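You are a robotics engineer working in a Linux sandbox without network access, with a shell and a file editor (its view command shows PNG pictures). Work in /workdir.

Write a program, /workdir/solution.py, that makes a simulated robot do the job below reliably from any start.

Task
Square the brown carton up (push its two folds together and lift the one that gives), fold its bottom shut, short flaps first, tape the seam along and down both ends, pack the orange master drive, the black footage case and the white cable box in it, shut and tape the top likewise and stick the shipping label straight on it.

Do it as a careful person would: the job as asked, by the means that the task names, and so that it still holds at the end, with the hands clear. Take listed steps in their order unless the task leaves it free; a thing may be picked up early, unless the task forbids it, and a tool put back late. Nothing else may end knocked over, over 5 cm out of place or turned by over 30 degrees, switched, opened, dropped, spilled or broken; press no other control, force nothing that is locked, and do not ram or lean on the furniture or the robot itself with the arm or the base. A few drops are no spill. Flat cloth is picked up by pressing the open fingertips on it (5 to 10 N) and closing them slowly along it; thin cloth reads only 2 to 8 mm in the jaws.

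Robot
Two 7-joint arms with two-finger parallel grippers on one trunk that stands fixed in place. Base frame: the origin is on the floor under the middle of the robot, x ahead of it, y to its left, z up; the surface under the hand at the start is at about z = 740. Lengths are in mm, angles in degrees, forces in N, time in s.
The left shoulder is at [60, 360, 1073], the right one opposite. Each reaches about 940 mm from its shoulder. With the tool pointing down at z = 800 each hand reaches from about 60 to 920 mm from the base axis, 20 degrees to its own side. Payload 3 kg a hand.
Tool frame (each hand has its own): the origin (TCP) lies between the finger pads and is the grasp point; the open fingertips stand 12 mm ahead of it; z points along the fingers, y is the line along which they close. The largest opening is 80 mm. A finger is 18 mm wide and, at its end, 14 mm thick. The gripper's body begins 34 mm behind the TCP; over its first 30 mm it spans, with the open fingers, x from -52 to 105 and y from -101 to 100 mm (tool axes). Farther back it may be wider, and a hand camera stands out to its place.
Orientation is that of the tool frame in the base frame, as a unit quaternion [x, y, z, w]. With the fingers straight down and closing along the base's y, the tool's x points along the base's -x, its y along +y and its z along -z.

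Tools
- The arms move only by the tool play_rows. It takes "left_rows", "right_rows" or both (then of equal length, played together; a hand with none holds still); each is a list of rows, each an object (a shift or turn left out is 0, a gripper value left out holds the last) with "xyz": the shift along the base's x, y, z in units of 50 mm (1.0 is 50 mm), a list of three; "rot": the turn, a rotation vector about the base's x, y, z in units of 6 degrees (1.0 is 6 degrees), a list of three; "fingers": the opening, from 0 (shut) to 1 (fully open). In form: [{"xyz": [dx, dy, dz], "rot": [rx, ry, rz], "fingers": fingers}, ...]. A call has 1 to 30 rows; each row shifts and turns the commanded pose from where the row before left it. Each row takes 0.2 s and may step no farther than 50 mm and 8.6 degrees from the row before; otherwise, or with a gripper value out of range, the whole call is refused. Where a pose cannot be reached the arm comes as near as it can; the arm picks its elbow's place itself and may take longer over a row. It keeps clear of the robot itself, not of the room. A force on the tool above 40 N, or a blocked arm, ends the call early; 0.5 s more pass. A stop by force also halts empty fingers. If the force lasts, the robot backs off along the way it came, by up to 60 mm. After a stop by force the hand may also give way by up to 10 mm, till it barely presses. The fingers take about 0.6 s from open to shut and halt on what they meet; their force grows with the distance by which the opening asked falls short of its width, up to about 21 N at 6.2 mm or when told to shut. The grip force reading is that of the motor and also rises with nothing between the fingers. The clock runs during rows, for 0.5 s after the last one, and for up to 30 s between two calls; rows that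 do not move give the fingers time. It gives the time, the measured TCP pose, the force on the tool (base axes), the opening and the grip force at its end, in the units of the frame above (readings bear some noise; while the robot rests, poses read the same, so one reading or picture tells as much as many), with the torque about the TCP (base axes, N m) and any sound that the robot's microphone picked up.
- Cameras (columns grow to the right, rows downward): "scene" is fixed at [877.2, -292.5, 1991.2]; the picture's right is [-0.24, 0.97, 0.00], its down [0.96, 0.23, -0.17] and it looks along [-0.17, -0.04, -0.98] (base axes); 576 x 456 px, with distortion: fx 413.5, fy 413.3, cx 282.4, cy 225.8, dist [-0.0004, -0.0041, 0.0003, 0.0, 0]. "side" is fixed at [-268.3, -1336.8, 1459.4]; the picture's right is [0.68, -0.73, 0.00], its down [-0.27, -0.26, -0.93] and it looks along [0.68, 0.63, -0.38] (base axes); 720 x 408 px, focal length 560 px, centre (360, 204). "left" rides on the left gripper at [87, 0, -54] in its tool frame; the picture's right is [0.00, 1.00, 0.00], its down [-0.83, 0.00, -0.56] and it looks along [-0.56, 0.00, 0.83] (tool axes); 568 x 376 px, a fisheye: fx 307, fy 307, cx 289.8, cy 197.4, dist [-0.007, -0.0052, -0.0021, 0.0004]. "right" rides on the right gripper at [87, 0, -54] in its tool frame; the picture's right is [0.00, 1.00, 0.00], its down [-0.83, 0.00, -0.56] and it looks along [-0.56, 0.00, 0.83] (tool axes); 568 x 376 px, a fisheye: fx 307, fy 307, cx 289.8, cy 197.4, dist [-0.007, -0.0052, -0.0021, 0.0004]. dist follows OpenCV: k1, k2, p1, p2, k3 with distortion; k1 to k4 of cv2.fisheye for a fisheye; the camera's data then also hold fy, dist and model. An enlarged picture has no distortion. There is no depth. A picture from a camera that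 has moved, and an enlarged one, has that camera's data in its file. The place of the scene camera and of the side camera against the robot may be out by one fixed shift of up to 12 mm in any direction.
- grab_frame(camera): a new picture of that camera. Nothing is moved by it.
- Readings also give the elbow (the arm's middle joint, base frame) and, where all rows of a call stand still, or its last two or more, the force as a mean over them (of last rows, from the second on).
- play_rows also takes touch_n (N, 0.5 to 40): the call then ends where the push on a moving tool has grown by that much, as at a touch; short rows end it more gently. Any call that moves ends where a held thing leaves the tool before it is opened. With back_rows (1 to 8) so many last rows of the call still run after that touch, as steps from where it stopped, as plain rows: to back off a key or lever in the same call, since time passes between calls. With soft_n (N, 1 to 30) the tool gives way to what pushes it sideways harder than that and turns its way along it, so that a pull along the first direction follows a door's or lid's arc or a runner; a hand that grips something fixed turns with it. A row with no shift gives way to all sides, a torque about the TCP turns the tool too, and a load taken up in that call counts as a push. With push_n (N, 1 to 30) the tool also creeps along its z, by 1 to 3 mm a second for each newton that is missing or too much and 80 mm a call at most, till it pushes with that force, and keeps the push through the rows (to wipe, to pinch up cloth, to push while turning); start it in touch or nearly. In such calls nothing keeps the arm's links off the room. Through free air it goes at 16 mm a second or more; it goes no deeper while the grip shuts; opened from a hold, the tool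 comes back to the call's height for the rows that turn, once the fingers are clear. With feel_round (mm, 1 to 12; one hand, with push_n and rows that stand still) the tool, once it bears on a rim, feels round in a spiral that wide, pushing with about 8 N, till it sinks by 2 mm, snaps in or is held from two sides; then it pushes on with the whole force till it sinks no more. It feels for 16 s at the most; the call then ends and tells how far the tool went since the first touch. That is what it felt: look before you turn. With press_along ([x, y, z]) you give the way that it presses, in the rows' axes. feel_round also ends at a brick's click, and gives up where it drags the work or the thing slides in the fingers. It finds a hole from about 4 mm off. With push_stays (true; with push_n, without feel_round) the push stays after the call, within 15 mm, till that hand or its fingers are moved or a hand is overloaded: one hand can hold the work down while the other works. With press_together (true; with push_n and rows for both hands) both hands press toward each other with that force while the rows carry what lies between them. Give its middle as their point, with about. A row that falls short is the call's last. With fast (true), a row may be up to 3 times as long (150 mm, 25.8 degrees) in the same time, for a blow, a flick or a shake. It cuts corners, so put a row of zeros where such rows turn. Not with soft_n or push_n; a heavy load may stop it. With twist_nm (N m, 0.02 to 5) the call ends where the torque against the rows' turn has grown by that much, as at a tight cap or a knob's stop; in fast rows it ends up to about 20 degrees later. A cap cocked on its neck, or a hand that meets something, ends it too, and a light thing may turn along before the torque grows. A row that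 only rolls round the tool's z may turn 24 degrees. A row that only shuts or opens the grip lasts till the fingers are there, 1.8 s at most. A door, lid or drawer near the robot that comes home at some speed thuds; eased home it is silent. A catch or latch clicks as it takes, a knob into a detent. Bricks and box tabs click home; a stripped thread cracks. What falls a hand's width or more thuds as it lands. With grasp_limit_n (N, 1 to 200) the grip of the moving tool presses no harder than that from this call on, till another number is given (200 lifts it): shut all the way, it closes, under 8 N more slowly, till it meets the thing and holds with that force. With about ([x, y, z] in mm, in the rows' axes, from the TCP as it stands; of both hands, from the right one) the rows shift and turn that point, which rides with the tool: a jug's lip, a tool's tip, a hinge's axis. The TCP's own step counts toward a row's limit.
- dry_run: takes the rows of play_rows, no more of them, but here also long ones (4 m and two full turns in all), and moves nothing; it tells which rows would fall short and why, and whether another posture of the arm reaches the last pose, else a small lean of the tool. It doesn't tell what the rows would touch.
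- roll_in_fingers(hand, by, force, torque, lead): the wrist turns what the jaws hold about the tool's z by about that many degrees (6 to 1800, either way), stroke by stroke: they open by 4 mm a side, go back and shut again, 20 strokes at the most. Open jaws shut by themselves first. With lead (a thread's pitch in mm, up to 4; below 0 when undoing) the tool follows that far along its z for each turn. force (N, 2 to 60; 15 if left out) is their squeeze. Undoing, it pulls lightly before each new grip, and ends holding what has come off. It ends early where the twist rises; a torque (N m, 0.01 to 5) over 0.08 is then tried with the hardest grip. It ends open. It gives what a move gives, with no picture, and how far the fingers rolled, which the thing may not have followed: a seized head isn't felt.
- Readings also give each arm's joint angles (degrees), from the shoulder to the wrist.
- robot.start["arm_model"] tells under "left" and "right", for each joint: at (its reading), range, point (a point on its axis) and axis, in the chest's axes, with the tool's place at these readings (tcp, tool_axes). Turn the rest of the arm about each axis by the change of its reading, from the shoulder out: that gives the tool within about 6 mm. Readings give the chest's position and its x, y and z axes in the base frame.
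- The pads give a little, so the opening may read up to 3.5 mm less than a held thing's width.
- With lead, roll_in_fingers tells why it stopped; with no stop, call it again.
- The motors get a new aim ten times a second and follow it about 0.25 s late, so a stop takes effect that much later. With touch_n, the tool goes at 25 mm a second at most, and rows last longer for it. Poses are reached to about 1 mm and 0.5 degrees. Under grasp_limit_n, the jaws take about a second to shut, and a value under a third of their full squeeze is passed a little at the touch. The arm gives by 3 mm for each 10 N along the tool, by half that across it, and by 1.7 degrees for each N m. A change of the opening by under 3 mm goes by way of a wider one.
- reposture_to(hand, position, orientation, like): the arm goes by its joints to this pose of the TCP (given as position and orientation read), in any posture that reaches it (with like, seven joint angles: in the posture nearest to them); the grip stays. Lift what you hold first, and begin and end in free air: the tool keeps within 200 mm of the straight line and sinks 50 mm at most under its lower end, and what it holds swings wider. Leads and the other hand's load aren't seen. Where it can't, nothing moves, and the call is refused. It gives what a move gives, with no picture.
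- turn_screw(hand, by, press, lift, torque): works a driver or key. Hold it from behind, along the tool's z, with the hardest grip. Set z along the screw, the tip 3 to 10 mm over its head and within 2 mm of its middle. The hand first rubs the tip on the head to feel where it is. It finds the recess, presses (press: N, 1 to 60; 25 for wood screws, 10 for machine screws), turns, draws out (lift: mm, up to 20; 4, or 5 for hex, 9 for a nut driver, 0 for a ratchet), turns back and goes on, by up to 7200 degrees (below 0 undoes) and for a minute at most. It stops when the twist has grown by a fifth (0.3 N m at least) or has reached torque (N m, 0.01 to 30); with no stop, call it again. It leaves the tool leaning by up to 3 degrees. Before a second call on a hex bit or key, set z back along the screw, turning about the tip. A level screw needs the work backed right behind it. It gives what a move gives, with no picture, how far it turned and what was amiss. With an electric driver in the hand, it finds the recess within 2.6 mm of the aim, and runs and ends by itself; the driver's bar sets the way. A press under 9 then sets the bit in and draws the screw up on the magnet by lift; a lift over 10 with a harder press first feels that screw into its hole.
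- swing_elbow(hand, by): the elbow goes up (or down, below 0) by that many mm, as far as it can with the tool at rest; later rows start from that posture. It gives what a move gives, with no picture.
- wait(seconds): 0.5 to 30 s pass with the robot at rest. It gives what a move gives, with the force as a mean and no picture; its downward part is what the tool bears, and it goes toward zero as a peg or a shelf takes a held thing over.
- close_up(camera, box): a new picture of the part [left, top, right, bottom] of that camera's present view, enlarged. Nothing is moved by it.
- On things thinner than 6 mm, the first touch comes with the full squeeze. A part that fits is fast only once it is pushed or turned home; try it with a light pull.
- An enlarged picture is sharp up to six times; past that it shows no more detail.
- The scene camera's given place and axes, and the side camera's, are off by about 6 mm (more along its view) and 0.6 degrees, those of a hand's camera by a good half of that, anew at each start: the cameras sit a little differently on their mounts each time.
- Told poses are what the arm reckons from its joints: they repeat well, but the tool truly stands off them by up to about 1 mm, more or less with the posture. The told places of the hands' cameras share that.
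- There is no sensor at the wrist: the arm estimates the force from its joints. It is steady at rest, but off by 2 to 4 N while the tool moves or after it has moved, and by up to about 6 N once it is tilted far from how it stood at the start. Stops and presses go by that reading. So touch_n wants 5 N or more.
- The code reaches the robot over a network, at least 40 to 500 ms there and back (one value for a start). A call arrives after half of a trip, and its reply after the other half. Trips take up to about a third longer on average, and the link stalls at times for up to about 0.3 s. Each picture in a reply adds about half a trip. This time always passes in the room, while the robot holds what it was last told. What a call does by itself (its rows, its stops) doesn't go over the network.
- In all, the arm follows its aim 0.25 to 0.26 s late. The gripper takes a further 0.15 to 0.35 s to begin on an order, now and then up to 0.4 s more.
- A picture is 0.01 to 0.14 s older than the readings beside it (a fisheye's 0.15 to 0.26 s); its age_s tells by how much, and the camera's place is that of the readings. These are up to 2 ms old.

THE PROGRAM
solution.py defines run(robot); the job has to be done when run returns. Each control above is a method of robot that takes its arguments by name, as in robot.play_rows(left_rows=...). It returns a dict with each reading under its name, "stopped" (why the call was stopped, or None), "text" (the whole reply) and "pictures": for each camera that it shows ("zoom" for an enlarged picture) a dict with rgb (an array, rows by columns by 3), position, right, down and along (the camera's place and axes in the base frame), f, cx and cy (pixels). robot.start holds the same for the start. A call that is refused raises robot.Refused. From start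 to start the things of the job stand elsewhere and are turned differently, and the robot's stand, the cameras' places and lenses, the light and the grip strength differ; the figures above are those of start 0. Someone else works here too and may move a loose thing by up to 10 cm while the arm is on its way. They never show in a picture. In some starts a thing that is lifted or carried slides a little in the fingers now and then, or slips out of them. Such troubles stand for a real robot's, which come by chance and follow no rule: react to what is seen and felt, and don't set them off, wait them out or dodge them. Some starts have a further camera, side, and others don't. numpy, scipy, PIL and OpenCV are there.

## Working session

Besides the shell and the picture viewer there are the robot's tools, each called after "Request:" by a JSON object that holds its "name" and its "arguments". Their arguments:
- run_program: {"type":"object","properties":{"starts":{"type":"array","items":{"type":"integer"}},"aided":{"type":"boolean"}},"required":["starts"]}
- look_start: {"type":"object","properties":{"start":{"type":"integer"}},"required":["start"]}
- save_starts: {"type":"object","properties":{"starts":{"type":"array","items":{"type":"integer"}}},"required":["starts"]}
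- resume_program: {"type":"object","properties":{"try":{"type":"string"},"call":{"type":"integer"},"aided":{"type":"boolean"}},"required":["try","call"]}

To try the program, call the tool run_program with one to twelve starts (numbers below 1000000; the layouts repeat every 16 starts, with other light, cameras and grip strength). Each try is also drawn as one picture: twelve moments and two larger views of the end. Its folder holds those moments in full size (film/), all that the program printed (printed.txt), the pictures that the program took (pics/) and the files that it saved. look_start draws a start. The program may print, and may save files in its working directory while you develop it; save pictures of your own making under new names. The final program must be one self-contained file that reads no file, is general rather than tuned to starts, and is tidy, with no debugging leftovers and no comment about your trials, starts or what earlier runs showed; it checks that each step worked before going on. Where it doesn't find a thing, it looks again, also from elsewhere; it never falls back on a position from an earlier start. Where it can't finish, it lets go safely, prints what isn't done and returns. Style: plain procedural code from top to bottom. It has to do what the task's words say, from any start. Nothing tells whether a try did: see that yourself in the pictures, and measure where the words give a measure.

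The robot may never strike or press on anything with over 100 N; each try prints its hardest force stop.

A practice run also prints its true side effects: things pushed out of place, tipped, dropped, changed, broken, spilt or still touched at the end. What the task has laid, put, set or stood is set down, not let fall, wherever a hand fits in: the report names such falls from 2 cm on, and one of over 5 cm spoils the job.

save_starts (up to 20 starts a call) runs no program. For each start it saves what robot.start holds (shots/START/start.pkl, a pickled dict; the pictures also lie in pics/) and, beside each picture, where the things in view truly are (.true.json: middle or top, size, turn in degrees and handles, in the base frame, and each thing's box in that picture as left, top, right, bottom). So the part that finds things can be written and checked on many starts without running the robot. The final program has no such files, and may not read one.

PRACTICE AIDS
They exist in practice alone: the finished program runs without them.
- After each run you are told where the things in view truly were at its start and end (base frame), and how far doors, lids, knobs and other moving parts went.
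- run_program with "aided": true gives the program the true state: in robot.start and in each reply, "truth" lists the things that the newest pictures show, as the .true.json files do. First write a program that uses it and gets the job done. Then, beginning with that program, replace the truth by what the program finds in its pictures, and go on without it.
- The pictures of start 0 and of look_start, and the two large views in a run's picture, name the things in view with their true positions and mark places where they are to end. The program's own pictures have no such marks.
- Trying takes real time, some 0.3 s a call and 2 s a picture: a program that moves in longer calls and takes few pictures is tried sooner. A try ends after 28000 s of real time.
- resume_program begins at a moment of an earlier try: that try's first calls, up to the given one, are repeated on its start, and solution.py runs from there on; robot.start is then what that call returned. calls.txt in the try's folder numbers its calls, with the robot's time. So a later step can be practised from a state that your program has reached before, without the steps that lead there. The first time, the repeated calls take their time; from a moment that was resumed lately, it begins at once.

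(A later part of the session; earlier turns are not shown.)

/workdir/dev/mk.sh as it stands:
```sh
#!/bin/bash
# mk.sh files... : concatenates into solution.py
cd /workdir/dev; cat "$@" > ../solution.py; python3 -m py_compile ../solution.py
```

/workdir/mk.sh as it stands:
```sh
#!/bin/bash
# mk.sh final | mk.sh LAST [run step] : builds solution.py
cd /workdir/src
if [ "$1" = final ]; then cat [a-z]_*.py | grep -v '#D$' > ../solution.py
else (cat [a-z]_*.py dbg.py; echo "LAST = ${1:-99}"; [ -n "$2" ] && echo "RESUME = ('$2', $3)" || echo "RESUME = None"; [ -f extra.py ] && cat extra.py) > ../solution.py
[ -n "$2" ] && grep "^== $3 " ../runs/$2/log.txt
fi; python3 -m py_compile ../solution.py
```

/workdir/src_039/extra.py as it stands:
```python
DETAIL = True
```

```bash
cd /workdir && cat src/f_tape.py src/g_pack.py
```

```text
# ---------------------------------------------------------------- taping

def overturn(pose, most=120):
    """By how much the pose would take the right hand's last joint more than so far from its middle."""
    return wrist_turn('right', pose) - np.clip(wrist_turn('right', pose), -most, most)


def feel_down_to(pose):
    go('right', moved(pose, 110 * Z))
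    touch('right', -110 * Z, step=5, push=12)
    require(measured('right')[0][2] - pose[0][2] < 10, 'the hand met something on its way to the tape gun')


def fetch_gun(stance):
    """Carries a dropped gun back to its place. One that stands on edge is taken by the roll and tipped over there."""
    start, end = state['gun'], state['gun place']
    blocks = fixtures()[:2] + item_blocks() + [carton_block(state['carton'])]
    centre, back, width, leans = GUN_Z * Z, 0, 23, (0, -10, 10)
    if stance[1]:
        centre, back, width = gun_points(stance, ROLL), ROLL_RADIUS - 18, ROLL_WIDTH + 5
        leans = (25, 40) if stance == ON_NOSE else range(-30, 31, 15)
        roll, yaw = (-10 * X, end[2] + 180) if stance == ON_BACK else (ROLL, end[2] + 0.75 * stance[1])
        end = vec(*at((*at(end, roll)[:2], yaw), (-centre[0], ROLL_RADIUS + 10, 0))[:2], yaw)

    def hold(spot, turn, lean, tilt=0):
        rotation, pivot = rot(Y, lean) @ rot(Z, turn) @ DOWN, vec(0, -ROLL_WIDTH / 2, MAT)
        position = pivot + rot(X, tilt) @ (centre - back * rotation[:, 2] - pivot) + (ground(spot) - MAT) * Z
        return pose_at(spot, position, rot(X, tilt) @ rotation)

    def merit(how):
        pose = hold(start, *how)
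        stretch = np.linalg.norm((pose[0] - 210 * pose[1][:, 2])[:2] - SHOULDER['right'])
        return (min(clearance(hand_points(pose, width + 25), blocks), 12) - max(stretch - 740, 0) / 3
                - abs(overturn(pose, 150)) - abs(overturn(hold(end, *how))) / 8 - abs(how[1]) / 10)

    turn, lean = max(((turn, lean) for turn in (0, 180) for lean in leans), key=merit)
    dbg('fetch', stance, turn, lean, round(merit((turn, lean))))  #D
    yaw = end[2] + overturn(hold(end, turn, lean))
    end = vec(*at((*at(end, centre)[:2], yaw), -centre)[:2], yaw)
    first, last = hold(start, turn, lean), hold(end, turn, lean, 45 * bool(stance[1]))
    lifted, carried = ((vec(*position[:2], 1030 + 2.5 * back), rotation) for position, rotation in (first, hold(end, turn, lean)))
    move(gate('right'), step=49, grip=width + 25)
    swing_to('right', lifted)
    feel_down_to(first)
    grasp('right', 'tape gun', width, width + 25)
    go('right', lifted, step=25)
    swing_to('right', carried)
    go('right', moved(last, 150 * Z), moved(last, 20 * Z), step=25, turn=6)
    touch('right', -20 * Z, step=1.5)
    note('set', 'r', q=True)  #D
    fingers(width + 25, 'right')
    del state['held']['right']
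    go('right', moved(last, -45 * last[1][:, 2]), step=5)
    shift('right', 200 * Z, may_stop=True)


def flip_gun():
    """Lets the upturned gun hang from the end of its handle, turns it round and lays it down on its other side."""
    length, start, place = ROLLER[0] + ROLLER_RADIUS + 100, state['gun'], state['gun place']

    def hold(spot, turn, angle=0):
        """The hand on the handle's end, with the gun raised about its roller by the angle."""
        position = (length * (1 - cos(angle)) - 100, 0, MAT + length * sin(angle) + (GUN_Z + 2 - MAT) * cos(angle))
        return pose_at(spot, position, rot(Y, min(abs(angle - 50) - 40, 0)) @ rot(Z, turn) @ DOWN)

    turn = 0 if overturn(hold(start, 180), 140) else 180
    end = vec(min(place[0], 565), place[1], place[2] if turn else -10)
    first, upright = hold(start, turn), hold(end, 180 - turn, 90)
    move(gate('right'), step=49, grip=46)
    swing_to('right', moved(first, 260 * Z))
    feel_down_to(first)
    fingers(0, 'right', grasp_limit_n=9)
    note('end', 'r', q=True)  #D
    require(opening('right') > 15, 'the tape gun is not in the hand')
    go('right', (at(start, (-40, 0, MAT + length + 40)), first[1]), step=15)
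    note('hangs', 'r', q=True); dbg_side()  #D
    swing_to('right', moved(upright, 40 * Z))
    touch('right', -45 * Z, step=2, push=5)
    note('stands', 'r', q=True); dbg_side()  #D
    go('right', *(hold(end, 180 - turn, angle) for angle in range(80, -1, -10)), step=12)
    note('lies', 'r', q=True)  #D
    fingers(46, 'right', grasp_limit_n=200)
    shift('right', 260 * Z)


def ready_gun():
    """Finds the tape gun. If it was dropped, lays it as it lay before."""
    for _ in range(6):
        stance = find_gun()
        if 'tape gun' not in state['lifted']:
            state['gun place'] = state['gun']
        offset = state['gun'] - state['gun place']
        if stance == UPSIDE_DOWN:
            flip_gun()
        elif stance != READY or np.linalg.norm(offset[:2]) > 25 or abs(wrap(offset[2])) > 10:
            fetch_gun(stance)
        else:
            return state['lifted'].discard('tape gun')
    raise Unfinished('the tape gun could not be laid ready')


def take_gun():
    """Grasps the handle with one finger up against the roll, which keeps the gun from turning in the jaws."""
    def on_handle(x, height=0):
        return pose_at(state['gun'], (x, 0, GUN_Z + height), DOWN)

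    move(gate('right'), {'right': on_handle(-3, 200)}, {'right': on_handle(-3, 50)}, grip=46)
    check_unmoved('tape gun')
    go('right', on_handle(-3), step=12)
    fingers(28, 'right')
    go('right', on_handle(GUN_GRIP + 3), step=2)
    grasp('right', 'tape gun', 23, 46)
    state['held']['right']['pose'] = pose_at(state['gun place'], (GUN_GRIP - 1, 0, GUN_Z), DOWN)
    state['lifted'].add('tape gun')
    dbg_gun()  #D
    position, rotation = on_handle(GUN_GRIP, 120)
    go('right', (position, rotation), (vec(540, position[1], GUN_Z + 330), rotation), step=30)


def run_tape(spot, top):
    """Holds the long flaps shut with the left hand, and rolls tape up the far end, along the seam and down the near end."""
    end, along, reach = HALF_LONG + CARD, rot(Z, spot[2]) @ X, ROLLER - GUN_GRIP * X
    on_both = pose_at(spot, *by_tips(vec(-68, 0, top + 4.5), rot(Z, -35) @ rot(Y, -30) @ DOWN))
    on_one = pose_at(spot, *by_tips(vec(0, 70, top + 4), rot(X, -26) @ rot(Z, -90) @ DOWN))

    def gun_pose(x, z, lean, y=-5):
        """The pose that has the roller's axle at x along the seam and z above the top, the handle leaning toward the robot."""
        axes = rot(Y, -lean) @ np.column_stack([-Z, X, -Y])
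        return pose_at(spot, vec(x, y, top + z) - axes @ reach, axes @ DOWN)

    def roller(*stages, **options):
        if DETAIL: return dbg_roller(stages, options, gun_pose, spot, top, reach)  #D
        go('right', *(gun_pose(*stage) for stage in stages), **options)

    move(gate('left'), step=49, grip=76)
    reposture('left', moved(on_both, 150 * Z), (45, 30, 10, 85, -35, 45, 55))
    go('left', moved(on_both, 70 * Z))
    check_unmoved('carton')
    go('left', moved(on_both, -8.5 * Z), step=6)
    note('held', 'l', q=True)  #D
    take_gun()

    roller((-20, 70, 0, -180), (60, 50, 0), (end + 10, 35, 0), (end + 32, 10, -4), (end + 24, -44, -4), step=25, turn=6)
    state['heard'] = ''
    for depth in (7, 14, 22, 32):
        roller((end - depth, -44, -4), (end - depth, -35, -4), step=3)
        if 'rip' in state['heard']:
            break
    note(f'pressed {depth}', q=True)  #D
    require('rip' in state['heard'], 'the tape did not take on the far end')
    roller((end - depth, -14, -4), (end + 8, -6, -2), step=4)
    roller((end + 13, 6, 12), (end + 12, 9, 30), (end, 16, 35), step=4, turn=4)
    note('free', 'r')  #D
    downward = dict(push_n=10, press_along=[0, 0, -1])
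    roller((end - 14, 7, 35), (end - 35, 7, 30), (end - 65, 10, 12), step=4, turn=3)
    roller((15, 10, 12), step=4, **downward)
    note('mid', 'r')  #D

    go('left', moved(on_both, 40 * Z), moved(on_both, rot(Z, spot[2]) @ (-20, 90, 50)), moved(on_one, 25 * Z), step=25)
    go('left', moved(on_one, -8 * Z), step=3)
    note('side', q=True)  #D
    roller((6 - end, 10, 12), step=4, **downward)
    reach[0] += measured('right')[0][2] - gun_pose(0, ROLLER_RADIUS, 12)[0][2]
    state['aim']['right'] = gun_pose(6 - end, ROLLER_RADIUS - 3, 12)
    note(f"top reach {reach[0]:.1f}", 'r', q=True)  #D
    roller((3 - end, 9, 30), (-end, 9, 45), step=10, turn=4)
    roller((-end - 6, 13, 55), (-end - 16, 5, 66), (-end - 20, -5, 88), (-end - 22, -10, 100), step=10, turn=4)
    note('near', q=True)  #D
    inward = dict(push_n=float(np.clip(7 - force('right') @ along, 4, 15)), press_along=along.tolist())
    rest = measured('right')[0][2] - gun_pose(0, -44, 100)[0][2]
    for stroke, step in ((2, 0.25), (rest, 4)):
        n = len(state['heard'])  #D
        shift('right', -stroke * Z, step=step, **inward)
        note(f"down {inward['push_n']:.0f} {rest:.0f} " + state['heard'][n:], 'r'); dbg_gun()  #D
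    state['aim']['right'] = measured('right')
    state['begun'].add('tape')
    wall = (measured('right')[0] - gun_pose(0, -45, 100)[0]) @ along

    dbg('heard', state['heard'].replace('rip', 'r').replace(', ', ''))  #D
    state['heard'] = ''
    roller((wall - 1, -45, 87), (wall - 1, -45, 73), (wall, -45, 60), step=10, turn=4)
    for depth, lean in ((2, 45), (4, 38), (6, 30)):
        if 'snap' not in state['heard']:
            roller((wall + depth, -45, lean), step=10, turn=4)
            note(f'cut {lean} wall {wall + end:.1f}', 'r')  #D
    roller((wall - 35, -46, 40), step=6)
    roller((wall - 40, 40, 28), (-100, 30, 0, -220), step=30, turn=6)
    dbg('rips', state['heard'].count('rip'), 'snaps', state['heard'].count('snap'))  #D
    shift('left', vec(0, 40, 100))
    put_back('right')
    state['lifted'].discard('tape gun')


def is_taped(top):
    """Looks with the right hand's camera whether the tape runs all along the seam and down both ends."""
    def view_from(x, height, yaw, point, radius):
        pose = pose_at(spot, (x, 0, top + height), rot(Z, yaw) @ DOWN)
        swing_to('right', moved(pose, (150 - height) * Z))
        go('right', pose)
        view = look_closer(look('right'), at(spot, point), radius)
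        shift('right', (150 - height) * Z, may_stop=True)
        return view

    spot, contrasts = lengthwise(), []
    along = tape_contrast(look(), seam_places(top), X)
    move(gate('right'), step=49, grip=80)
    if along.min() < 0.1:
        along = np.maximum(along, tape_contrast(view_from(-60, 170, 0, top * Z, 130), seam_places(top), X))
    for end in (-1, 1):
        place = vec(end * (HALF_LONG + CARD), 0, top - 28)
        contrasts += [*tape_contrast(view_from(150 * end, 30, 75 * (end + 1), place, 70), [place], Z)]
    dbg(f'   tape end -1 {contrasts[0]:.2f} along {along.min():.2f}\n   tape end 1 {contrasts[1]:.2f}')  #D
    return min(*along, *contrasts) > 0.05


def tape_seam(middle):
    top, shapes = middle + LONG_CREASE + CARD / 2, [standing_shape(middle, 90, angle) for angle in (90, SPRUNG_ANGLE)]
    find_carton(*shapes)
    ready_gun()
    if 'tape' in state['begun'] and is_taped(top):
        return
    if not near(state['carton'], taping_spot(middle), 15, 6):
        shove_carton(middle, taping_spot(middle))
        find_carton(*shapes)
    park()
    run_tape(lengthwise(), top)
    find_carton(*shapes)
    require(is_taped(top), 'the tape does not run along the seam and down both ends')

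# ---------------------------------------------------------------- packing

def holding(spot, top):
    """The left hand's pose on an item whose top is at that height. Its lean keeps the wrist above the carton's flaps."""
    return pose_at(spot, (10, 0, top - 1), rot(Y, 6) @ DOWN)


def item_grasp(name, spot, blocks):
    """The room that the better of the two grasps across an item's width leaves the hand, and that grasp."""
    _, width, height = ITEMS[name]['size']
    poses = [holding((*spot[:2], yaw), ground(spot) + height)
             for yaw in wrap(spot[2] + 60, 180) - 60 + np.array([0, 180, -180]) if -165 < yaw < 65]
    return max(((min(clearance(hand_points(pose, width + 18), blocks), 15), pose) for pose in poses), key=lambda way: way[0])


def check_item(name):
    """Raises unless the left hand's camera shows the item at its spot, or a second search has borne that spot out."""
    spot = state['items'][name]
    match = likeness(name, look('left'), spot, item_top(name, spot), 10)
    dbg(f'   hand sees {match:.2f}')  #D
    if match < 0.56 and not near(spot, state['doubted'], 4, 4):
        state['doubted'] = spot
        raise Unfinished(f'the {name} is not where it was found')


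def hover(name, pose, width):
    """Takes the left hand to just above the pose, and checks that the item is still there."""
    move(gate('left'), step=49, grip=width)
    swing_to('left', moved(pose, 260 * Z))
    go('left', moved(pose, 65 * Z), moved(pose, 60 * Z))
    check_item(name)


def overhead(pose):
    """The upright hand above the pose, high enough to carry an item over the flaps."""
    return vec(*pose[0][:2], CARRY_Z), pose[1] @ rot(Y, -4)


def carry_item(name, start, *way):
    """Picks an item up, takes it along the way and sets it down by feel at the way's end."""
    width = ITEMS[name]['size'][1]
    hover(name, start, width + 18)
    go('left', start, step=10)
    grasp('left', name, width, width + 12)
    state['lifted'].add(name)
    go('left', overhead(start), way[0], step=30, turn=6)
    note('over', 'l', q=True)  #D
    call('swing_elbow', hand='left', by=150)
    note('swung', 'l', q=True)  #D
    check_unmoved('carton')
    go('left', *way[1:-1], moved(way[-1], 14 * Z), step=9)
    note('low', 'l', q=True)  #D
    touch('left', -16 * Z, step=1)
    note('down', 'l')  #D
    fingers(width + 12, 'left')
    del state['held']['left']
    shift('left', 30 * Z, step=8)
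    go('left', *way[-2::-1], step=15)


def drag_item(name, end, blocks):
    """Presses on an item with the shut fingers and slides it to the end spot."""
    start, height = state['items'][name], ITEMS[name]['size'][2]

    def press(spot, yaw, lean):
        return by_tips(at(spot, (ground(spot) + height + 9 * abs(sin(lean))) * Z), rot(Z, yaw) @ rot(Y, lean) @ DOWN)

    yaw, lean = max(((yaw, lean) for lean in (0, -12, 20, 35) for yaw in (0, -30, 30, -60, -90, 60, -120, -150)),
                    key=lambda how: min(15, *(clearance(hand_points(press(spot, *how), 0), blocks) for spot in np.linspace(start, end, 3))))
    dbg('drag', name, start, end, yaw, lean)  #D
    first = press(start, yaw, lean)
    hover(name, first, 0)
    go('left', moved(first, 7 * Z), step=12)
    require(touch('left', -14 * Z, step=0.8, push=5), f'the {name} was not felt')
    level = (measured('left')[0][2] - first[0][2] - 1.5) * Z
    go('left', *(moved(press(spot, yaw, lean), level) for spot in np.linspace(start, end, 5)), step=8)
    note('dragged', 'l')  #D
    shift('left', 200 * Z)


def move_item_aside(name, keep_off, standing=()):
    """Takes an item to the nearest place that is off the blocks and leaves room to grasp it; drags it if it is hemmed in."""
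    start, (length, width, _) = state['items'][name], ITEMS[name]['size']
    blocks = obstacles(name) + list(standing)
    free, pose = item_grasp(name, start, blocks)

    def release(end):
        return moved(pose, vec(*(end - start)[:2], ground(end) - ground(start)))

    def room(end):
        rim = rim_points(end, length, width)
        if not on_table(rim - 15 * X).all() or np.linalg.norm(end[:2] - SHOULDER['left']) > 720:
            return -999
        at_end = min(item_grasp(name, end, blocks + keep_off)[0], clearance(rim, blocks + keep_off) - 5, 18)
        if free > 4:
            return min(at_end, clearance(hand_points(release(end), width + 18), blocks))
        on_the_way = min(clearance(rim_points(spot, length, width), blocks) for spot in np.linspace(start, end, 5)[1:])
        return at_end + 3 * min(item_grasp(name, end, blocks)[0] - 10, on_the_way, 5) - 20 * max(ground(end) - ground(start), 0)

    end = max((start + (distance * cos(angle), distance * sin(angle), 0)
               for distance in range(25, 400 if free > 4 else 180, 20) for angle in range(0, 360, 20)), key=room)
    dbg('spot', name, start, end, round(free), round(room(end)))  #D
    require(room(end) > -30, f'there is no room for the {name}')
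    if free > 4:
        carry_item(name, pose, overhead(release(end)), release(end))
    else:
        drag_item(name, end, blocks)
    state['items'][name] = end


def items_on(blocks):
    return [name for name, spot in state['items'].items() if clearance(rim_points(spot, *ITEMS[name]['size'][:2]), blocks) < 3]


def carton_block(spot):
    return spot, 2 * (HALF_LONG + CARD), 2 * (HALF_SHORT + CARD), ON_BOTTOM + LONG_CREASE + FLAP


def packing_spot():
    """The spot on the mat, nearest to the work spot, where the left hand reaches the carton's floor."""
    def merit(spot):
        room = clearance(rim_points(*carton_block(spot)[:3]), fixtures())
        return min(room, 40) - 3 * max(np.linalg.norm(spot[:2] - SHOULDER['left']) - 735, 0) - np.linalg.norm(spot - work_spot()) / 20

    return max((vec(*at(state['mat'], (x, y, 0))[:2], 32) for x in range(-75, 70, 5) for y in range(-30, 120, 5)), key=merit)


def stack_base():
    return MAT + CARD + sum(item['size'][2] for name, item in ITEMS.items() if name not in state['items'])


def way_in(name):
    """The left hand's poses from above the carton down to the item's place on the stack."""
    spot = lengthwise()
    release = holding((*at(spot, -12 * Y)[:2], spot[2] - 90), stack_base() + ITEMS[name]['size'][2])
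    entry = overhead(moved(release, rot(Z, spot[2]) @ (0, -5, 0)))
    return entry, moved(entry, -130 * Z), release


def is_packed(name):
    """Looks whether more of the carton's floor than before shows the item's colour: orange, or else none."""
    go('left', way_in(name)[0], step=49, may_stop=True)
    floor = [(x, y, MAT + 30) for x in range(-118, 119, 2) for y in range(-84, 85, 2)]
    colours = sample(look('left'), 'saturated', at(state['carton'], floor))
    colours -= np.median(colours)
    areas = 4 * vec(np.sum(colours > 0.33), np.sum(colours < -0.17))
    dbg('   inside', areas - state['contents'])  #D
    packed = (areas - state['contents'])[0 if ITEMS[name]['tone'] == 'warm' else 1] > 800
    if packed:
        state['contents'] = areas
        del state['items'][name]
    return packed


def pack_item(name):
    """Stacks an item in the middle of the carton, where the short flaps swing clear of it."""
    target = packing_spot()
    if 'carry' in state['begun']:
        find_carton(standing_shape(ON_BOTTOM))
        move(gate('left'), {'left': moved(way_in(name)[0], 60 * Z)}, step=49, may_stop=True)
        if is_packed(name):
            return
    for _ in range(7):
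        find_carton(standing_shape(ON_BOTTOM))
        find_label()
        find_items()
        spot = lengthwise()
        arrived = near(spot, target, 10, 8)
        route = [carton_block(step) for step in np.linspace(spot, target, 1 if arrived else 4)]
        free, pose = item_grasp(name, state['items'][name], obstacles(name) + route[-1:])
        in_the_way = ([] if arrived else items_on(route)) + ([] if free > 4 else [name])
        if in_the_way:
            move_item_aside(in_the_way[0], route, route[:1])
        elif not arrived:
            slide_carton(ON_BOTTOM, target)
        else:
            state['begun'].add('carry')
            carry_item(name, pose, *way_in(name))
            return require(is_packed(name), f'the {name} does not show in the carton')
    raise Unfinished(f'there is no room to grasp the {name}')
```

```bash
cd /workdir && cat src/h_label.py src/dbg.py; cat src/extra.py; cat tools/sum.sh
```

```text
# ---------------------------------------------------------------- labelling

LABEL_GRIP = rot(Y, -90) @ rot(Z, -90) @ DOWN


def label_pose(spot, x, y, z, pitch, in_hand=(-4, 0, 0)):
    """The left hand's pose that has the label's near edge at (x, y, z) of the spot and the label pitched down ahead."""
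    axes = rot(Y, pitch) @ rot(Z, -in_hand[2])
    return pose_at(spot, vec(x, y, z) - axes @ (*in_hand[:2], 0), axes @ LABEL_GRIP)


def carry_label(*poses, **options):
    """Paper is too thin for the hand to feel surely, so a stop for its loss is passed over, and a look decides."""
    for pose in poses:
        require(any(go('left', pose, may_stop=True, **options) for _ in range(4)), 'the left hand was stopped')


def held_label_shape(droop):
    """The label in the fingers: its tab is held flat, and the rest hangs from it by the angle."""
    length, width = LABEL_SIZE
    crease, rest = (LABEL_TAB - length / 2) * X, length - LABEL_TAB
    return [crease + (block(rest, width, 0) + rest / 2 * X) @ rot(Y, droop).T, crease + block(LABEL_TAB, width, 0) - LABEL_TAB / 2 * X]


def take_label():
    """Pinches the label's free end and peels it off the feeder. Gives the spot of its near edge in the fingers."""
    find_label()
    spot, edge = state['label'], -LABEL_SIZE[0] / 2
    move(gate('left'), step=49, grip=24)
    reposture('left', label_pose(spot, edge - 40, 0, LABEL_Z + 170, 45), (29, 35, -1, 111, -109, 21, 41))
    go('left', label_pose(spot, edge - 35, 0, LABEL_Z + 14, 45), step=25)
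    go('left', label_pose(spot, edge - 10, 0, LABEL_Z + 9, 45), label_pose(spot, edge + 8, 0, LABEL_Z + 9, 45), step=5)
    note('under', 'l', q=True)  #D
    go('left', label_pose(spot, edge + LABEL_TAB * (1 - cos(45)), 0, LABEL_Z + LABEL_TAB * sin(45), 45), step=3, grip=14)
    grasp('left', 'label', 1, 24)
    dbg_label()  #D
    carry_label(label_pose(spot, edge - 40, 0, LABEL_Z + 75, 45), label_pose(spot, edge - 105, 0, LABEL_Z + 115, 30), step=8)
    note('peeled', 'l', q=True)  #D
    position, rotation = measured('left')
    axes = rotation @ LABEL_GRIP.T
    view = look_closer(look(), position + 53 * axes[:, 0], 110)
    view = dict(view, position=(view['position'] - position) @ axes, axes=axes.T @ view['axes'])
    guesses = [(53 * cos(yaw), 53 * sin(yaw), yaw, droop) for yaw in range(-20, 21, 4) for droop in (10, 20, 30)]
    seen, contrast = fit_outline(view, 'bright', held_label_shape, guesses, (4, 1.5))
    dbg('in hand', seen, contrast); dbg_label()  #D
    require(contrast > 0.15, 'the label is not in the hand')
    return (*at(seen, edge * X)[:2], seen[2])


def lay_label(spot, top):
    """Lays the label on the spot, far end first, and pins that end with the right hand while the left one lets go."""
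    in_hand, far, rest = take_label(), LABEL_SIZE[0] / 2, LABEL_SIZE[0] - LABEL_TAB

    def held(slope, pitch, back=0, up=0):
        """The label's far end on the carton, its tab pitched and the rest sloping by these angles."""
        return label_pose(spot, far - rest * cos(slope) - LABEL_TAB * cos(pitch) - back, 0,
                          top + rest * sin(slope) + LABEL_TAB * sin(pitch) + up, pitch, in_hand)

    carry_label(held(45, 30, up=50), step=20)
    check_unmoved('carton')
    carry_label(held(45, 30, up=8), step=20)
    carry_label(held(45, 30), held(30, 37), held(15, 44), held(0, 50), step=3, turn=2)
    note('laid', 'l', q=True); dbg_label()  #D
    pin = pose_at(spot, *by_tips(vec(far - 14, -15, top + 7), rot(Y, 10) @ rot(X, 45) @ rot(Z, -90) @ DOWN))
    move(gate('right'), {'right': moved(pin, vec(0, -80, 80))}, {'right': moved(pin, 15 * Z)}, grip=0)
    go('right', moved(pin, -3 * Z), step=3)
    note('tacked'); dbg_label()  #D
    carry_label(held(0, 50), grip=9)
    del state['held']['left']
    carry_label(held(0, 50, 20, 20), step=2)
    note('released'); dbg_label()  #D
    shift('left', vec(-20, 70, 100), may_stop=True)
    shift('right', 70 * Z)
    move(gate('left'), step=49, may_stop=True)


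def press_label(spot, top):
    """Presses the label down with the right hand's fingertips, from end to end."""
    def dab(x, height):
        return pose_at(spot, *by_tips(vec(x, 0, top + height), DOWN))

    places = np.linspace(1, -1, 7) * (LABEL_SIZE[0] / 2 - 12)
    go('right', dab(places[0], 50), dab(places[0], 12), grip=30)
    go('right', *(dab(x, height) for x in places for height in (8, -3.5, -3.5, -3.5, 8)), step=4)
    shift('right', 150 * Z)


def stick_label():
    """Sticks the label lengthwise on one top flap, with the carton where the left wrist passes the right shoulder."""
    def place():
        return vec(*at(lengthwise(), 43 * Y)[:2], lengthwise()[2])

    shut, top = standing_shape(ON_BOTTOM, 90, 90), ON_BOTTOM + LONG_CREASE + CARD / 2
    find_carton(shut)
    if state['carton'][0] < 535:
        shove_carton(ON_BOTTOM, vec(min(state['mat'][0] + 55, 590), min(work_spot()[1], -280), 0))
        find_carton(shut)
    lay_label(place(), top)
    press_label(place(), top)
    find_carton(shut)
    view = look_closer(look(), at(place(), top * Z), 100)
    match, turn = max((likeness('label', view, place() + (0, 0, turn), top, 30), turn) for turn in range(-20, 21))
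    dbg('label match', round(match, 2), turn); dbg_label()  #D
    require(match > 0.5 and abs(turn) < 6, 'the label is not straight on the carton')


# ================= development aids
import pickle, os, time
np.set_printoptions(precision=1, suppress=True, linewidth=220)
D = {'truth': {}, 'fresh': set(), 'base': 0, 'n': 0, 'fits': 0, 't0': time.time()}
def fm(v, n=0): return ','.join(f'{x:.{n}f}' for x in v)
def dbg(*a):
    with open('log.txt', 'a') as f: print(*a, file=f)
def dbg_reply(control, r):
    D['n'] += 1
    if r.get('truth'):
        D['fresh'] = {t['name'] for t in r['truth']}
        for t in r['truth']:
            D['truth'][t['name']] = t
            if 'carton' not in t['name'] and 'centre' in t:
                was = D.setdefault('was', {}).setdefault(t['name'], (t['centre'], D['n'])); d = np.subtract(t['centre'], was[0])
                inhand = any(np.linalg.norm(np.subtract(r.get(h + '_position', state['reply'][h + '_position']), t['centre'])) < 70 for h in state['held'])
                if np.linalg.norm(d) > 3.5 and not inhand: dbg(f"   [{was[1]}-{D['n']}] SHIFTED {t['name']} by {fm(d)} to {fm(t['centre'])} yaw {t.get('yaw')} tilt {t.get('tilt')}")
                D['was'][t['name']] = (t['centre'] if np.linalg.norm(d) > 3.5 else was[0], D['n'])
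    for h in SIDE:
        q = r.get(h + '_joint angles'); flip = q is not None and abs(q[2]) > 85
        if flip and not D.get('flip' + h): dbg(f"   [{D['n']}] FLIP {h} q{fm(q)} at {fm(r[h + '_position'])}")
        if q is not None: D['flip' + h] = flip
    extra = {k: v for k, v in r.items() if not k.startswith(('left_', 'right_', 'chest', 'left joints', 'right joints', 'stop', 'hardest press')) and k not in ('text', 'time', 'truth', 'pictures') and not (k == 'heard' and not v.replace('rip', '').strip(', '))}
    if extra and control not in ('grab_frame', 'close_up'): dbg(f"   [{D['n']}] extra", str(extra)[:230])
    if r.get('stopped') and 'changed by as much' not in r['stopped']: dbg(f"   [{D['n']}] STOP", r['stopped'][:120])
def tstr():
    T = D['truth']
    s = ' '.join(''.join(w[0] for w in n.split()[2:4]) + f"{T[n]['now']:.0f}" for n in sorted(D['fresh']) if 'now' in T[n] and 'carton' in n and abs(T[n]['now']) > 2.5 and n.split()[2:] not in (['back', 'wall'], ['left', 'wall']))
    return s
def note(tag, hands='lr', q=False):
    r = state['reply']; out = f"[{D['n']}] {tag}"
    for h in hands:
        h = {'l': 'left', 'r': 'right'}[h]
        p, R = measured(h); e = Rotation.from_matrix(R @ state['aim'][h][1].T).magnitude() * 57.3; d = p - state['aim'][h][0]
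        out += f" |{h[0]} {fm(p)}" + (f" d{fm(d)}" if np.abs(d).max() > 1.5 else '') + (f" e{e:.1f}" if e > .8 else '') + f" F{fm(force(h))}" + (f" o{opening(h):.0f}" if 0.5 < opening(h) < 79 else '')
        if q: out += ' q' + fm(r[h + '_joint angles'])
    n = state['heard'].count('rip')
    dbg(out, tstr(), f'rip{n}' if n and 'right' in state['held'] else '')
def dbg_fit(view, shape, v, c):
    im = np.ascontiguousarray(view['rgb'][..., ::-1])
    for p in shape(*v[3:]): cv2.polylines(im, [(cv2.convexHull(project(view, at(v, p)).astype(np.float32)) * 16).astype(np.int32)], True, (255, 255, 0), 1, cv2.LINE_AA, 4)
    cv2.putText(im, f"{D['n']} {c:.2f}", (5, 25), 0, .8, (255, 0, 255), 2)
    cv2.imwrite(f"fit{D['n']:03d}.jpg", im); D['view'] = view
def true_carton():
    T = D['truth']; F = D['fresh']
    for a, b in (('brown carton', 'brown carton back wall'), ('brown carton left wall', 'brown carton right wall')):
        if a in F and b in F: return (np.array(T[a]['centre']) + T[b]['centre']) / 2
def dbg_carton(view, shape, fit, cs):
    t = true_carton(); T = D['truth']; dbg_fit(view, shape, fit, max(cs))
    s = f" err {fm(fit[:2] - t[:2], 1)} z{t[2]:.0f}" if t is not None else ''
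    if 'brown carton' in D['fresh']: s += f" yaw {T['brown carton']['yaw']}"
    for n in ITEMS:
        if n in D['fresh'] and n not in state['items']: s += f" {n[:2]}:{fm(within(fit, T[n]['centre']))}/{wrap(T[n]['yaw'] - fit[2], 180):.0f}"
    dbg(f"[{D['n']}] carton {fm(fit, 1)} c{fm(cs, 2)}" + s, tstr())
def dbg_bared(n):
    if n > 3: dbg(f"   [{D['n']}] bared", n)
def dbg_item(name, spot, c):
    t = D['truth'].get(name) if name in D['fresh'] else None
    dbg(f"   {name[:5]} {fm(spot)} c{c:.2f}" + (f" err {fm(spot[:2] - t['centre'][:2], 1)},{wrap(spot[2] - t['yaw'] - 90, 180):.0f}" if t else ''))
def dbg_step(number, name):
    if RESUME and not D.get('resumed'):
        if number < RESUME[1]: return False
        saved, n = pickle.load(open(f'/workdir/runs/{RESUME[0]}/state{number}.pkl', 'rb'))
        state.update({k: v for k, v in saved.items() if k != 'lifted' or isinstance(v, set)}); D['n'] = n; D['resumed'] = True
    if number > LAST + 1: return False
    pickle.dump(({k: v for k, v in state.items() if k != 'robot'}, D['n']), open(f'state{number}.pkl', 'wb'))
    dbg(f"== {number} {name} [call {D['n']}] t={state['reply'].get('time')} real={time.time() - D['t0']:.0f}")
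    return number <= LAST
def dbg_crash(tag):
    import traceback, sys
    dbg(f"{tag} [{D['n']}]", repr(sys.exc_info()[1])[:200], ' < '.join(f'{f.name}:{f.lineno}' for f in traceback.extract_tb(sys.exc_info()[2])[::-1]))
    note('then', q=True); call('grab_frame', camera='side' if 'side' in state['robot'].start.get('pictures', {'side': 0}) else 'scene')
def dbg_label():
    call('close_up', camera='side', box=[200, 60, 520, 300]) if 'side' in D.setdefault('cams', state['robot'].start.get('pictures', {})) else call('grab_frame', camera='scene')
    t = D['truth'].get('shipping label')
    if t and 'shipping label' in D['fresh']: dbg('   label', {k: v for k, v in t.items() if k not in ('name', 'box', 'size', 'boxes')}, 'in carton', within(lengthwise(), t['centre']), round(wrap(t['yaw'] + 90 - lengthwise()[2], 180), 1))
def dbg_low(tag, value, usual):
    if value < usual: dbg(f"   [{D['n']}] LOW {tag} {value:.2f}")
def dbg_true(name):
    t = D['truth'].get(name) if name in D['fresh'] else None
    return f"true {fm(t['centre'])} yaw {t.get('yaw')} tilt {t.get('tilt')}" if t else ''
def dbg_side():
    if 'side' in D.setdefault('cams', state['robot'].start.get('pictures', {})) or RESUME:
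        try: v = look('side'); cv2.imwrite(f"side{D['n']:03d}.jpg", look_closer(v, vec(620, -450, 880), 300)['rgb'][..., ::-1])
        except state['robot'].Refused: pass
DETAIL = False
def dbg_gun(say=True):
    if not DETAIL: return ''
    if say: look('right')
    t = D['truth'].get('red tape gun')
    if 'red tape gun' not in D['fresh']: return ''
    p, R = measured('right'); c, h = ((np.array(v) - p) @ R @ DOWN for v in (t['centre'], t['handles'][0]))
    s = f"g{fm(c)} a{np.degrees(np.arctan2(*(c - h)[1::-1])) - 10.3:.0f},{np.degrees(np.arctan2(*(c - h)[2::-2])):.0f}"
    if say: dbg('  ', s)
    return s
def dbg_roller(stages, options, gun_pose, spot, top, reach):
    for st in stages:
        n = len(state['heard']); x, z, lean = st[:3]
        go('right', gun_pose(*st), **options); r = state['reply']
        p, R = measured('right'); g = within(spot, p + R @ DOWN.T @ reach) - top * Z
        if options['step'] < 20 or st is stages[-1]:
            dbg(f"[{D['n']}] {x - np.sign(x) * 123.6 * (abs(x) > 90):.0f},{z},{lean} d{g[0] - x:.1f},{g[2] - z:.1f} F{fm((force('right') @ rot(Z, spot[2]))[::2])} T{(vec(*r['right_wrist_torque']) @ rot(Z, spot[2]))[1]:.2f} o{opening('right'):.1f}", dbg_gun(False), 'b' + fm(within(spot, D['truth']['brown carton']['centre'])[:1]) if 'brown carton' in D['fresh'] else '', state['heard'][n:])
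def tape_test(middle):
    find_carton(standing_shape(middle, 90, SPRUNG_ANGLE))
    if 'once' not in D:
        D['once'] = 1; ready_gun(); state['lifted'].add('tape gun'); flip_gun(); dbg_side()
    ready_gun(); dbg_side()
STEPS[4] = ('test', tape_test, ON_FLAPS)
#!/bin/bash
# sum.sh [run number] [extra grep]: troubles and last step of each start of a run
cd /workdir; n=${1:-$(ls runs | sort -V | tail -1 | cut -d_ -f1)}
for d in $(ls -d runs/${n}_* | sort -V); do echo "## $d $(grep '^==' $d/log.txt | tail -1)"; grep -E "STOP|CRASH|RETRY|extra \{'[^h]|thud|crack${2:+|$2}" $d/log.txt | cut -c1-210; done; date +%T
```

```bash
cd /workdir && mv src/extra.py dev/extra_flip.py && cp -r src src_052 && ./mk.sh 99 && echo ok
```

```text
ok
```

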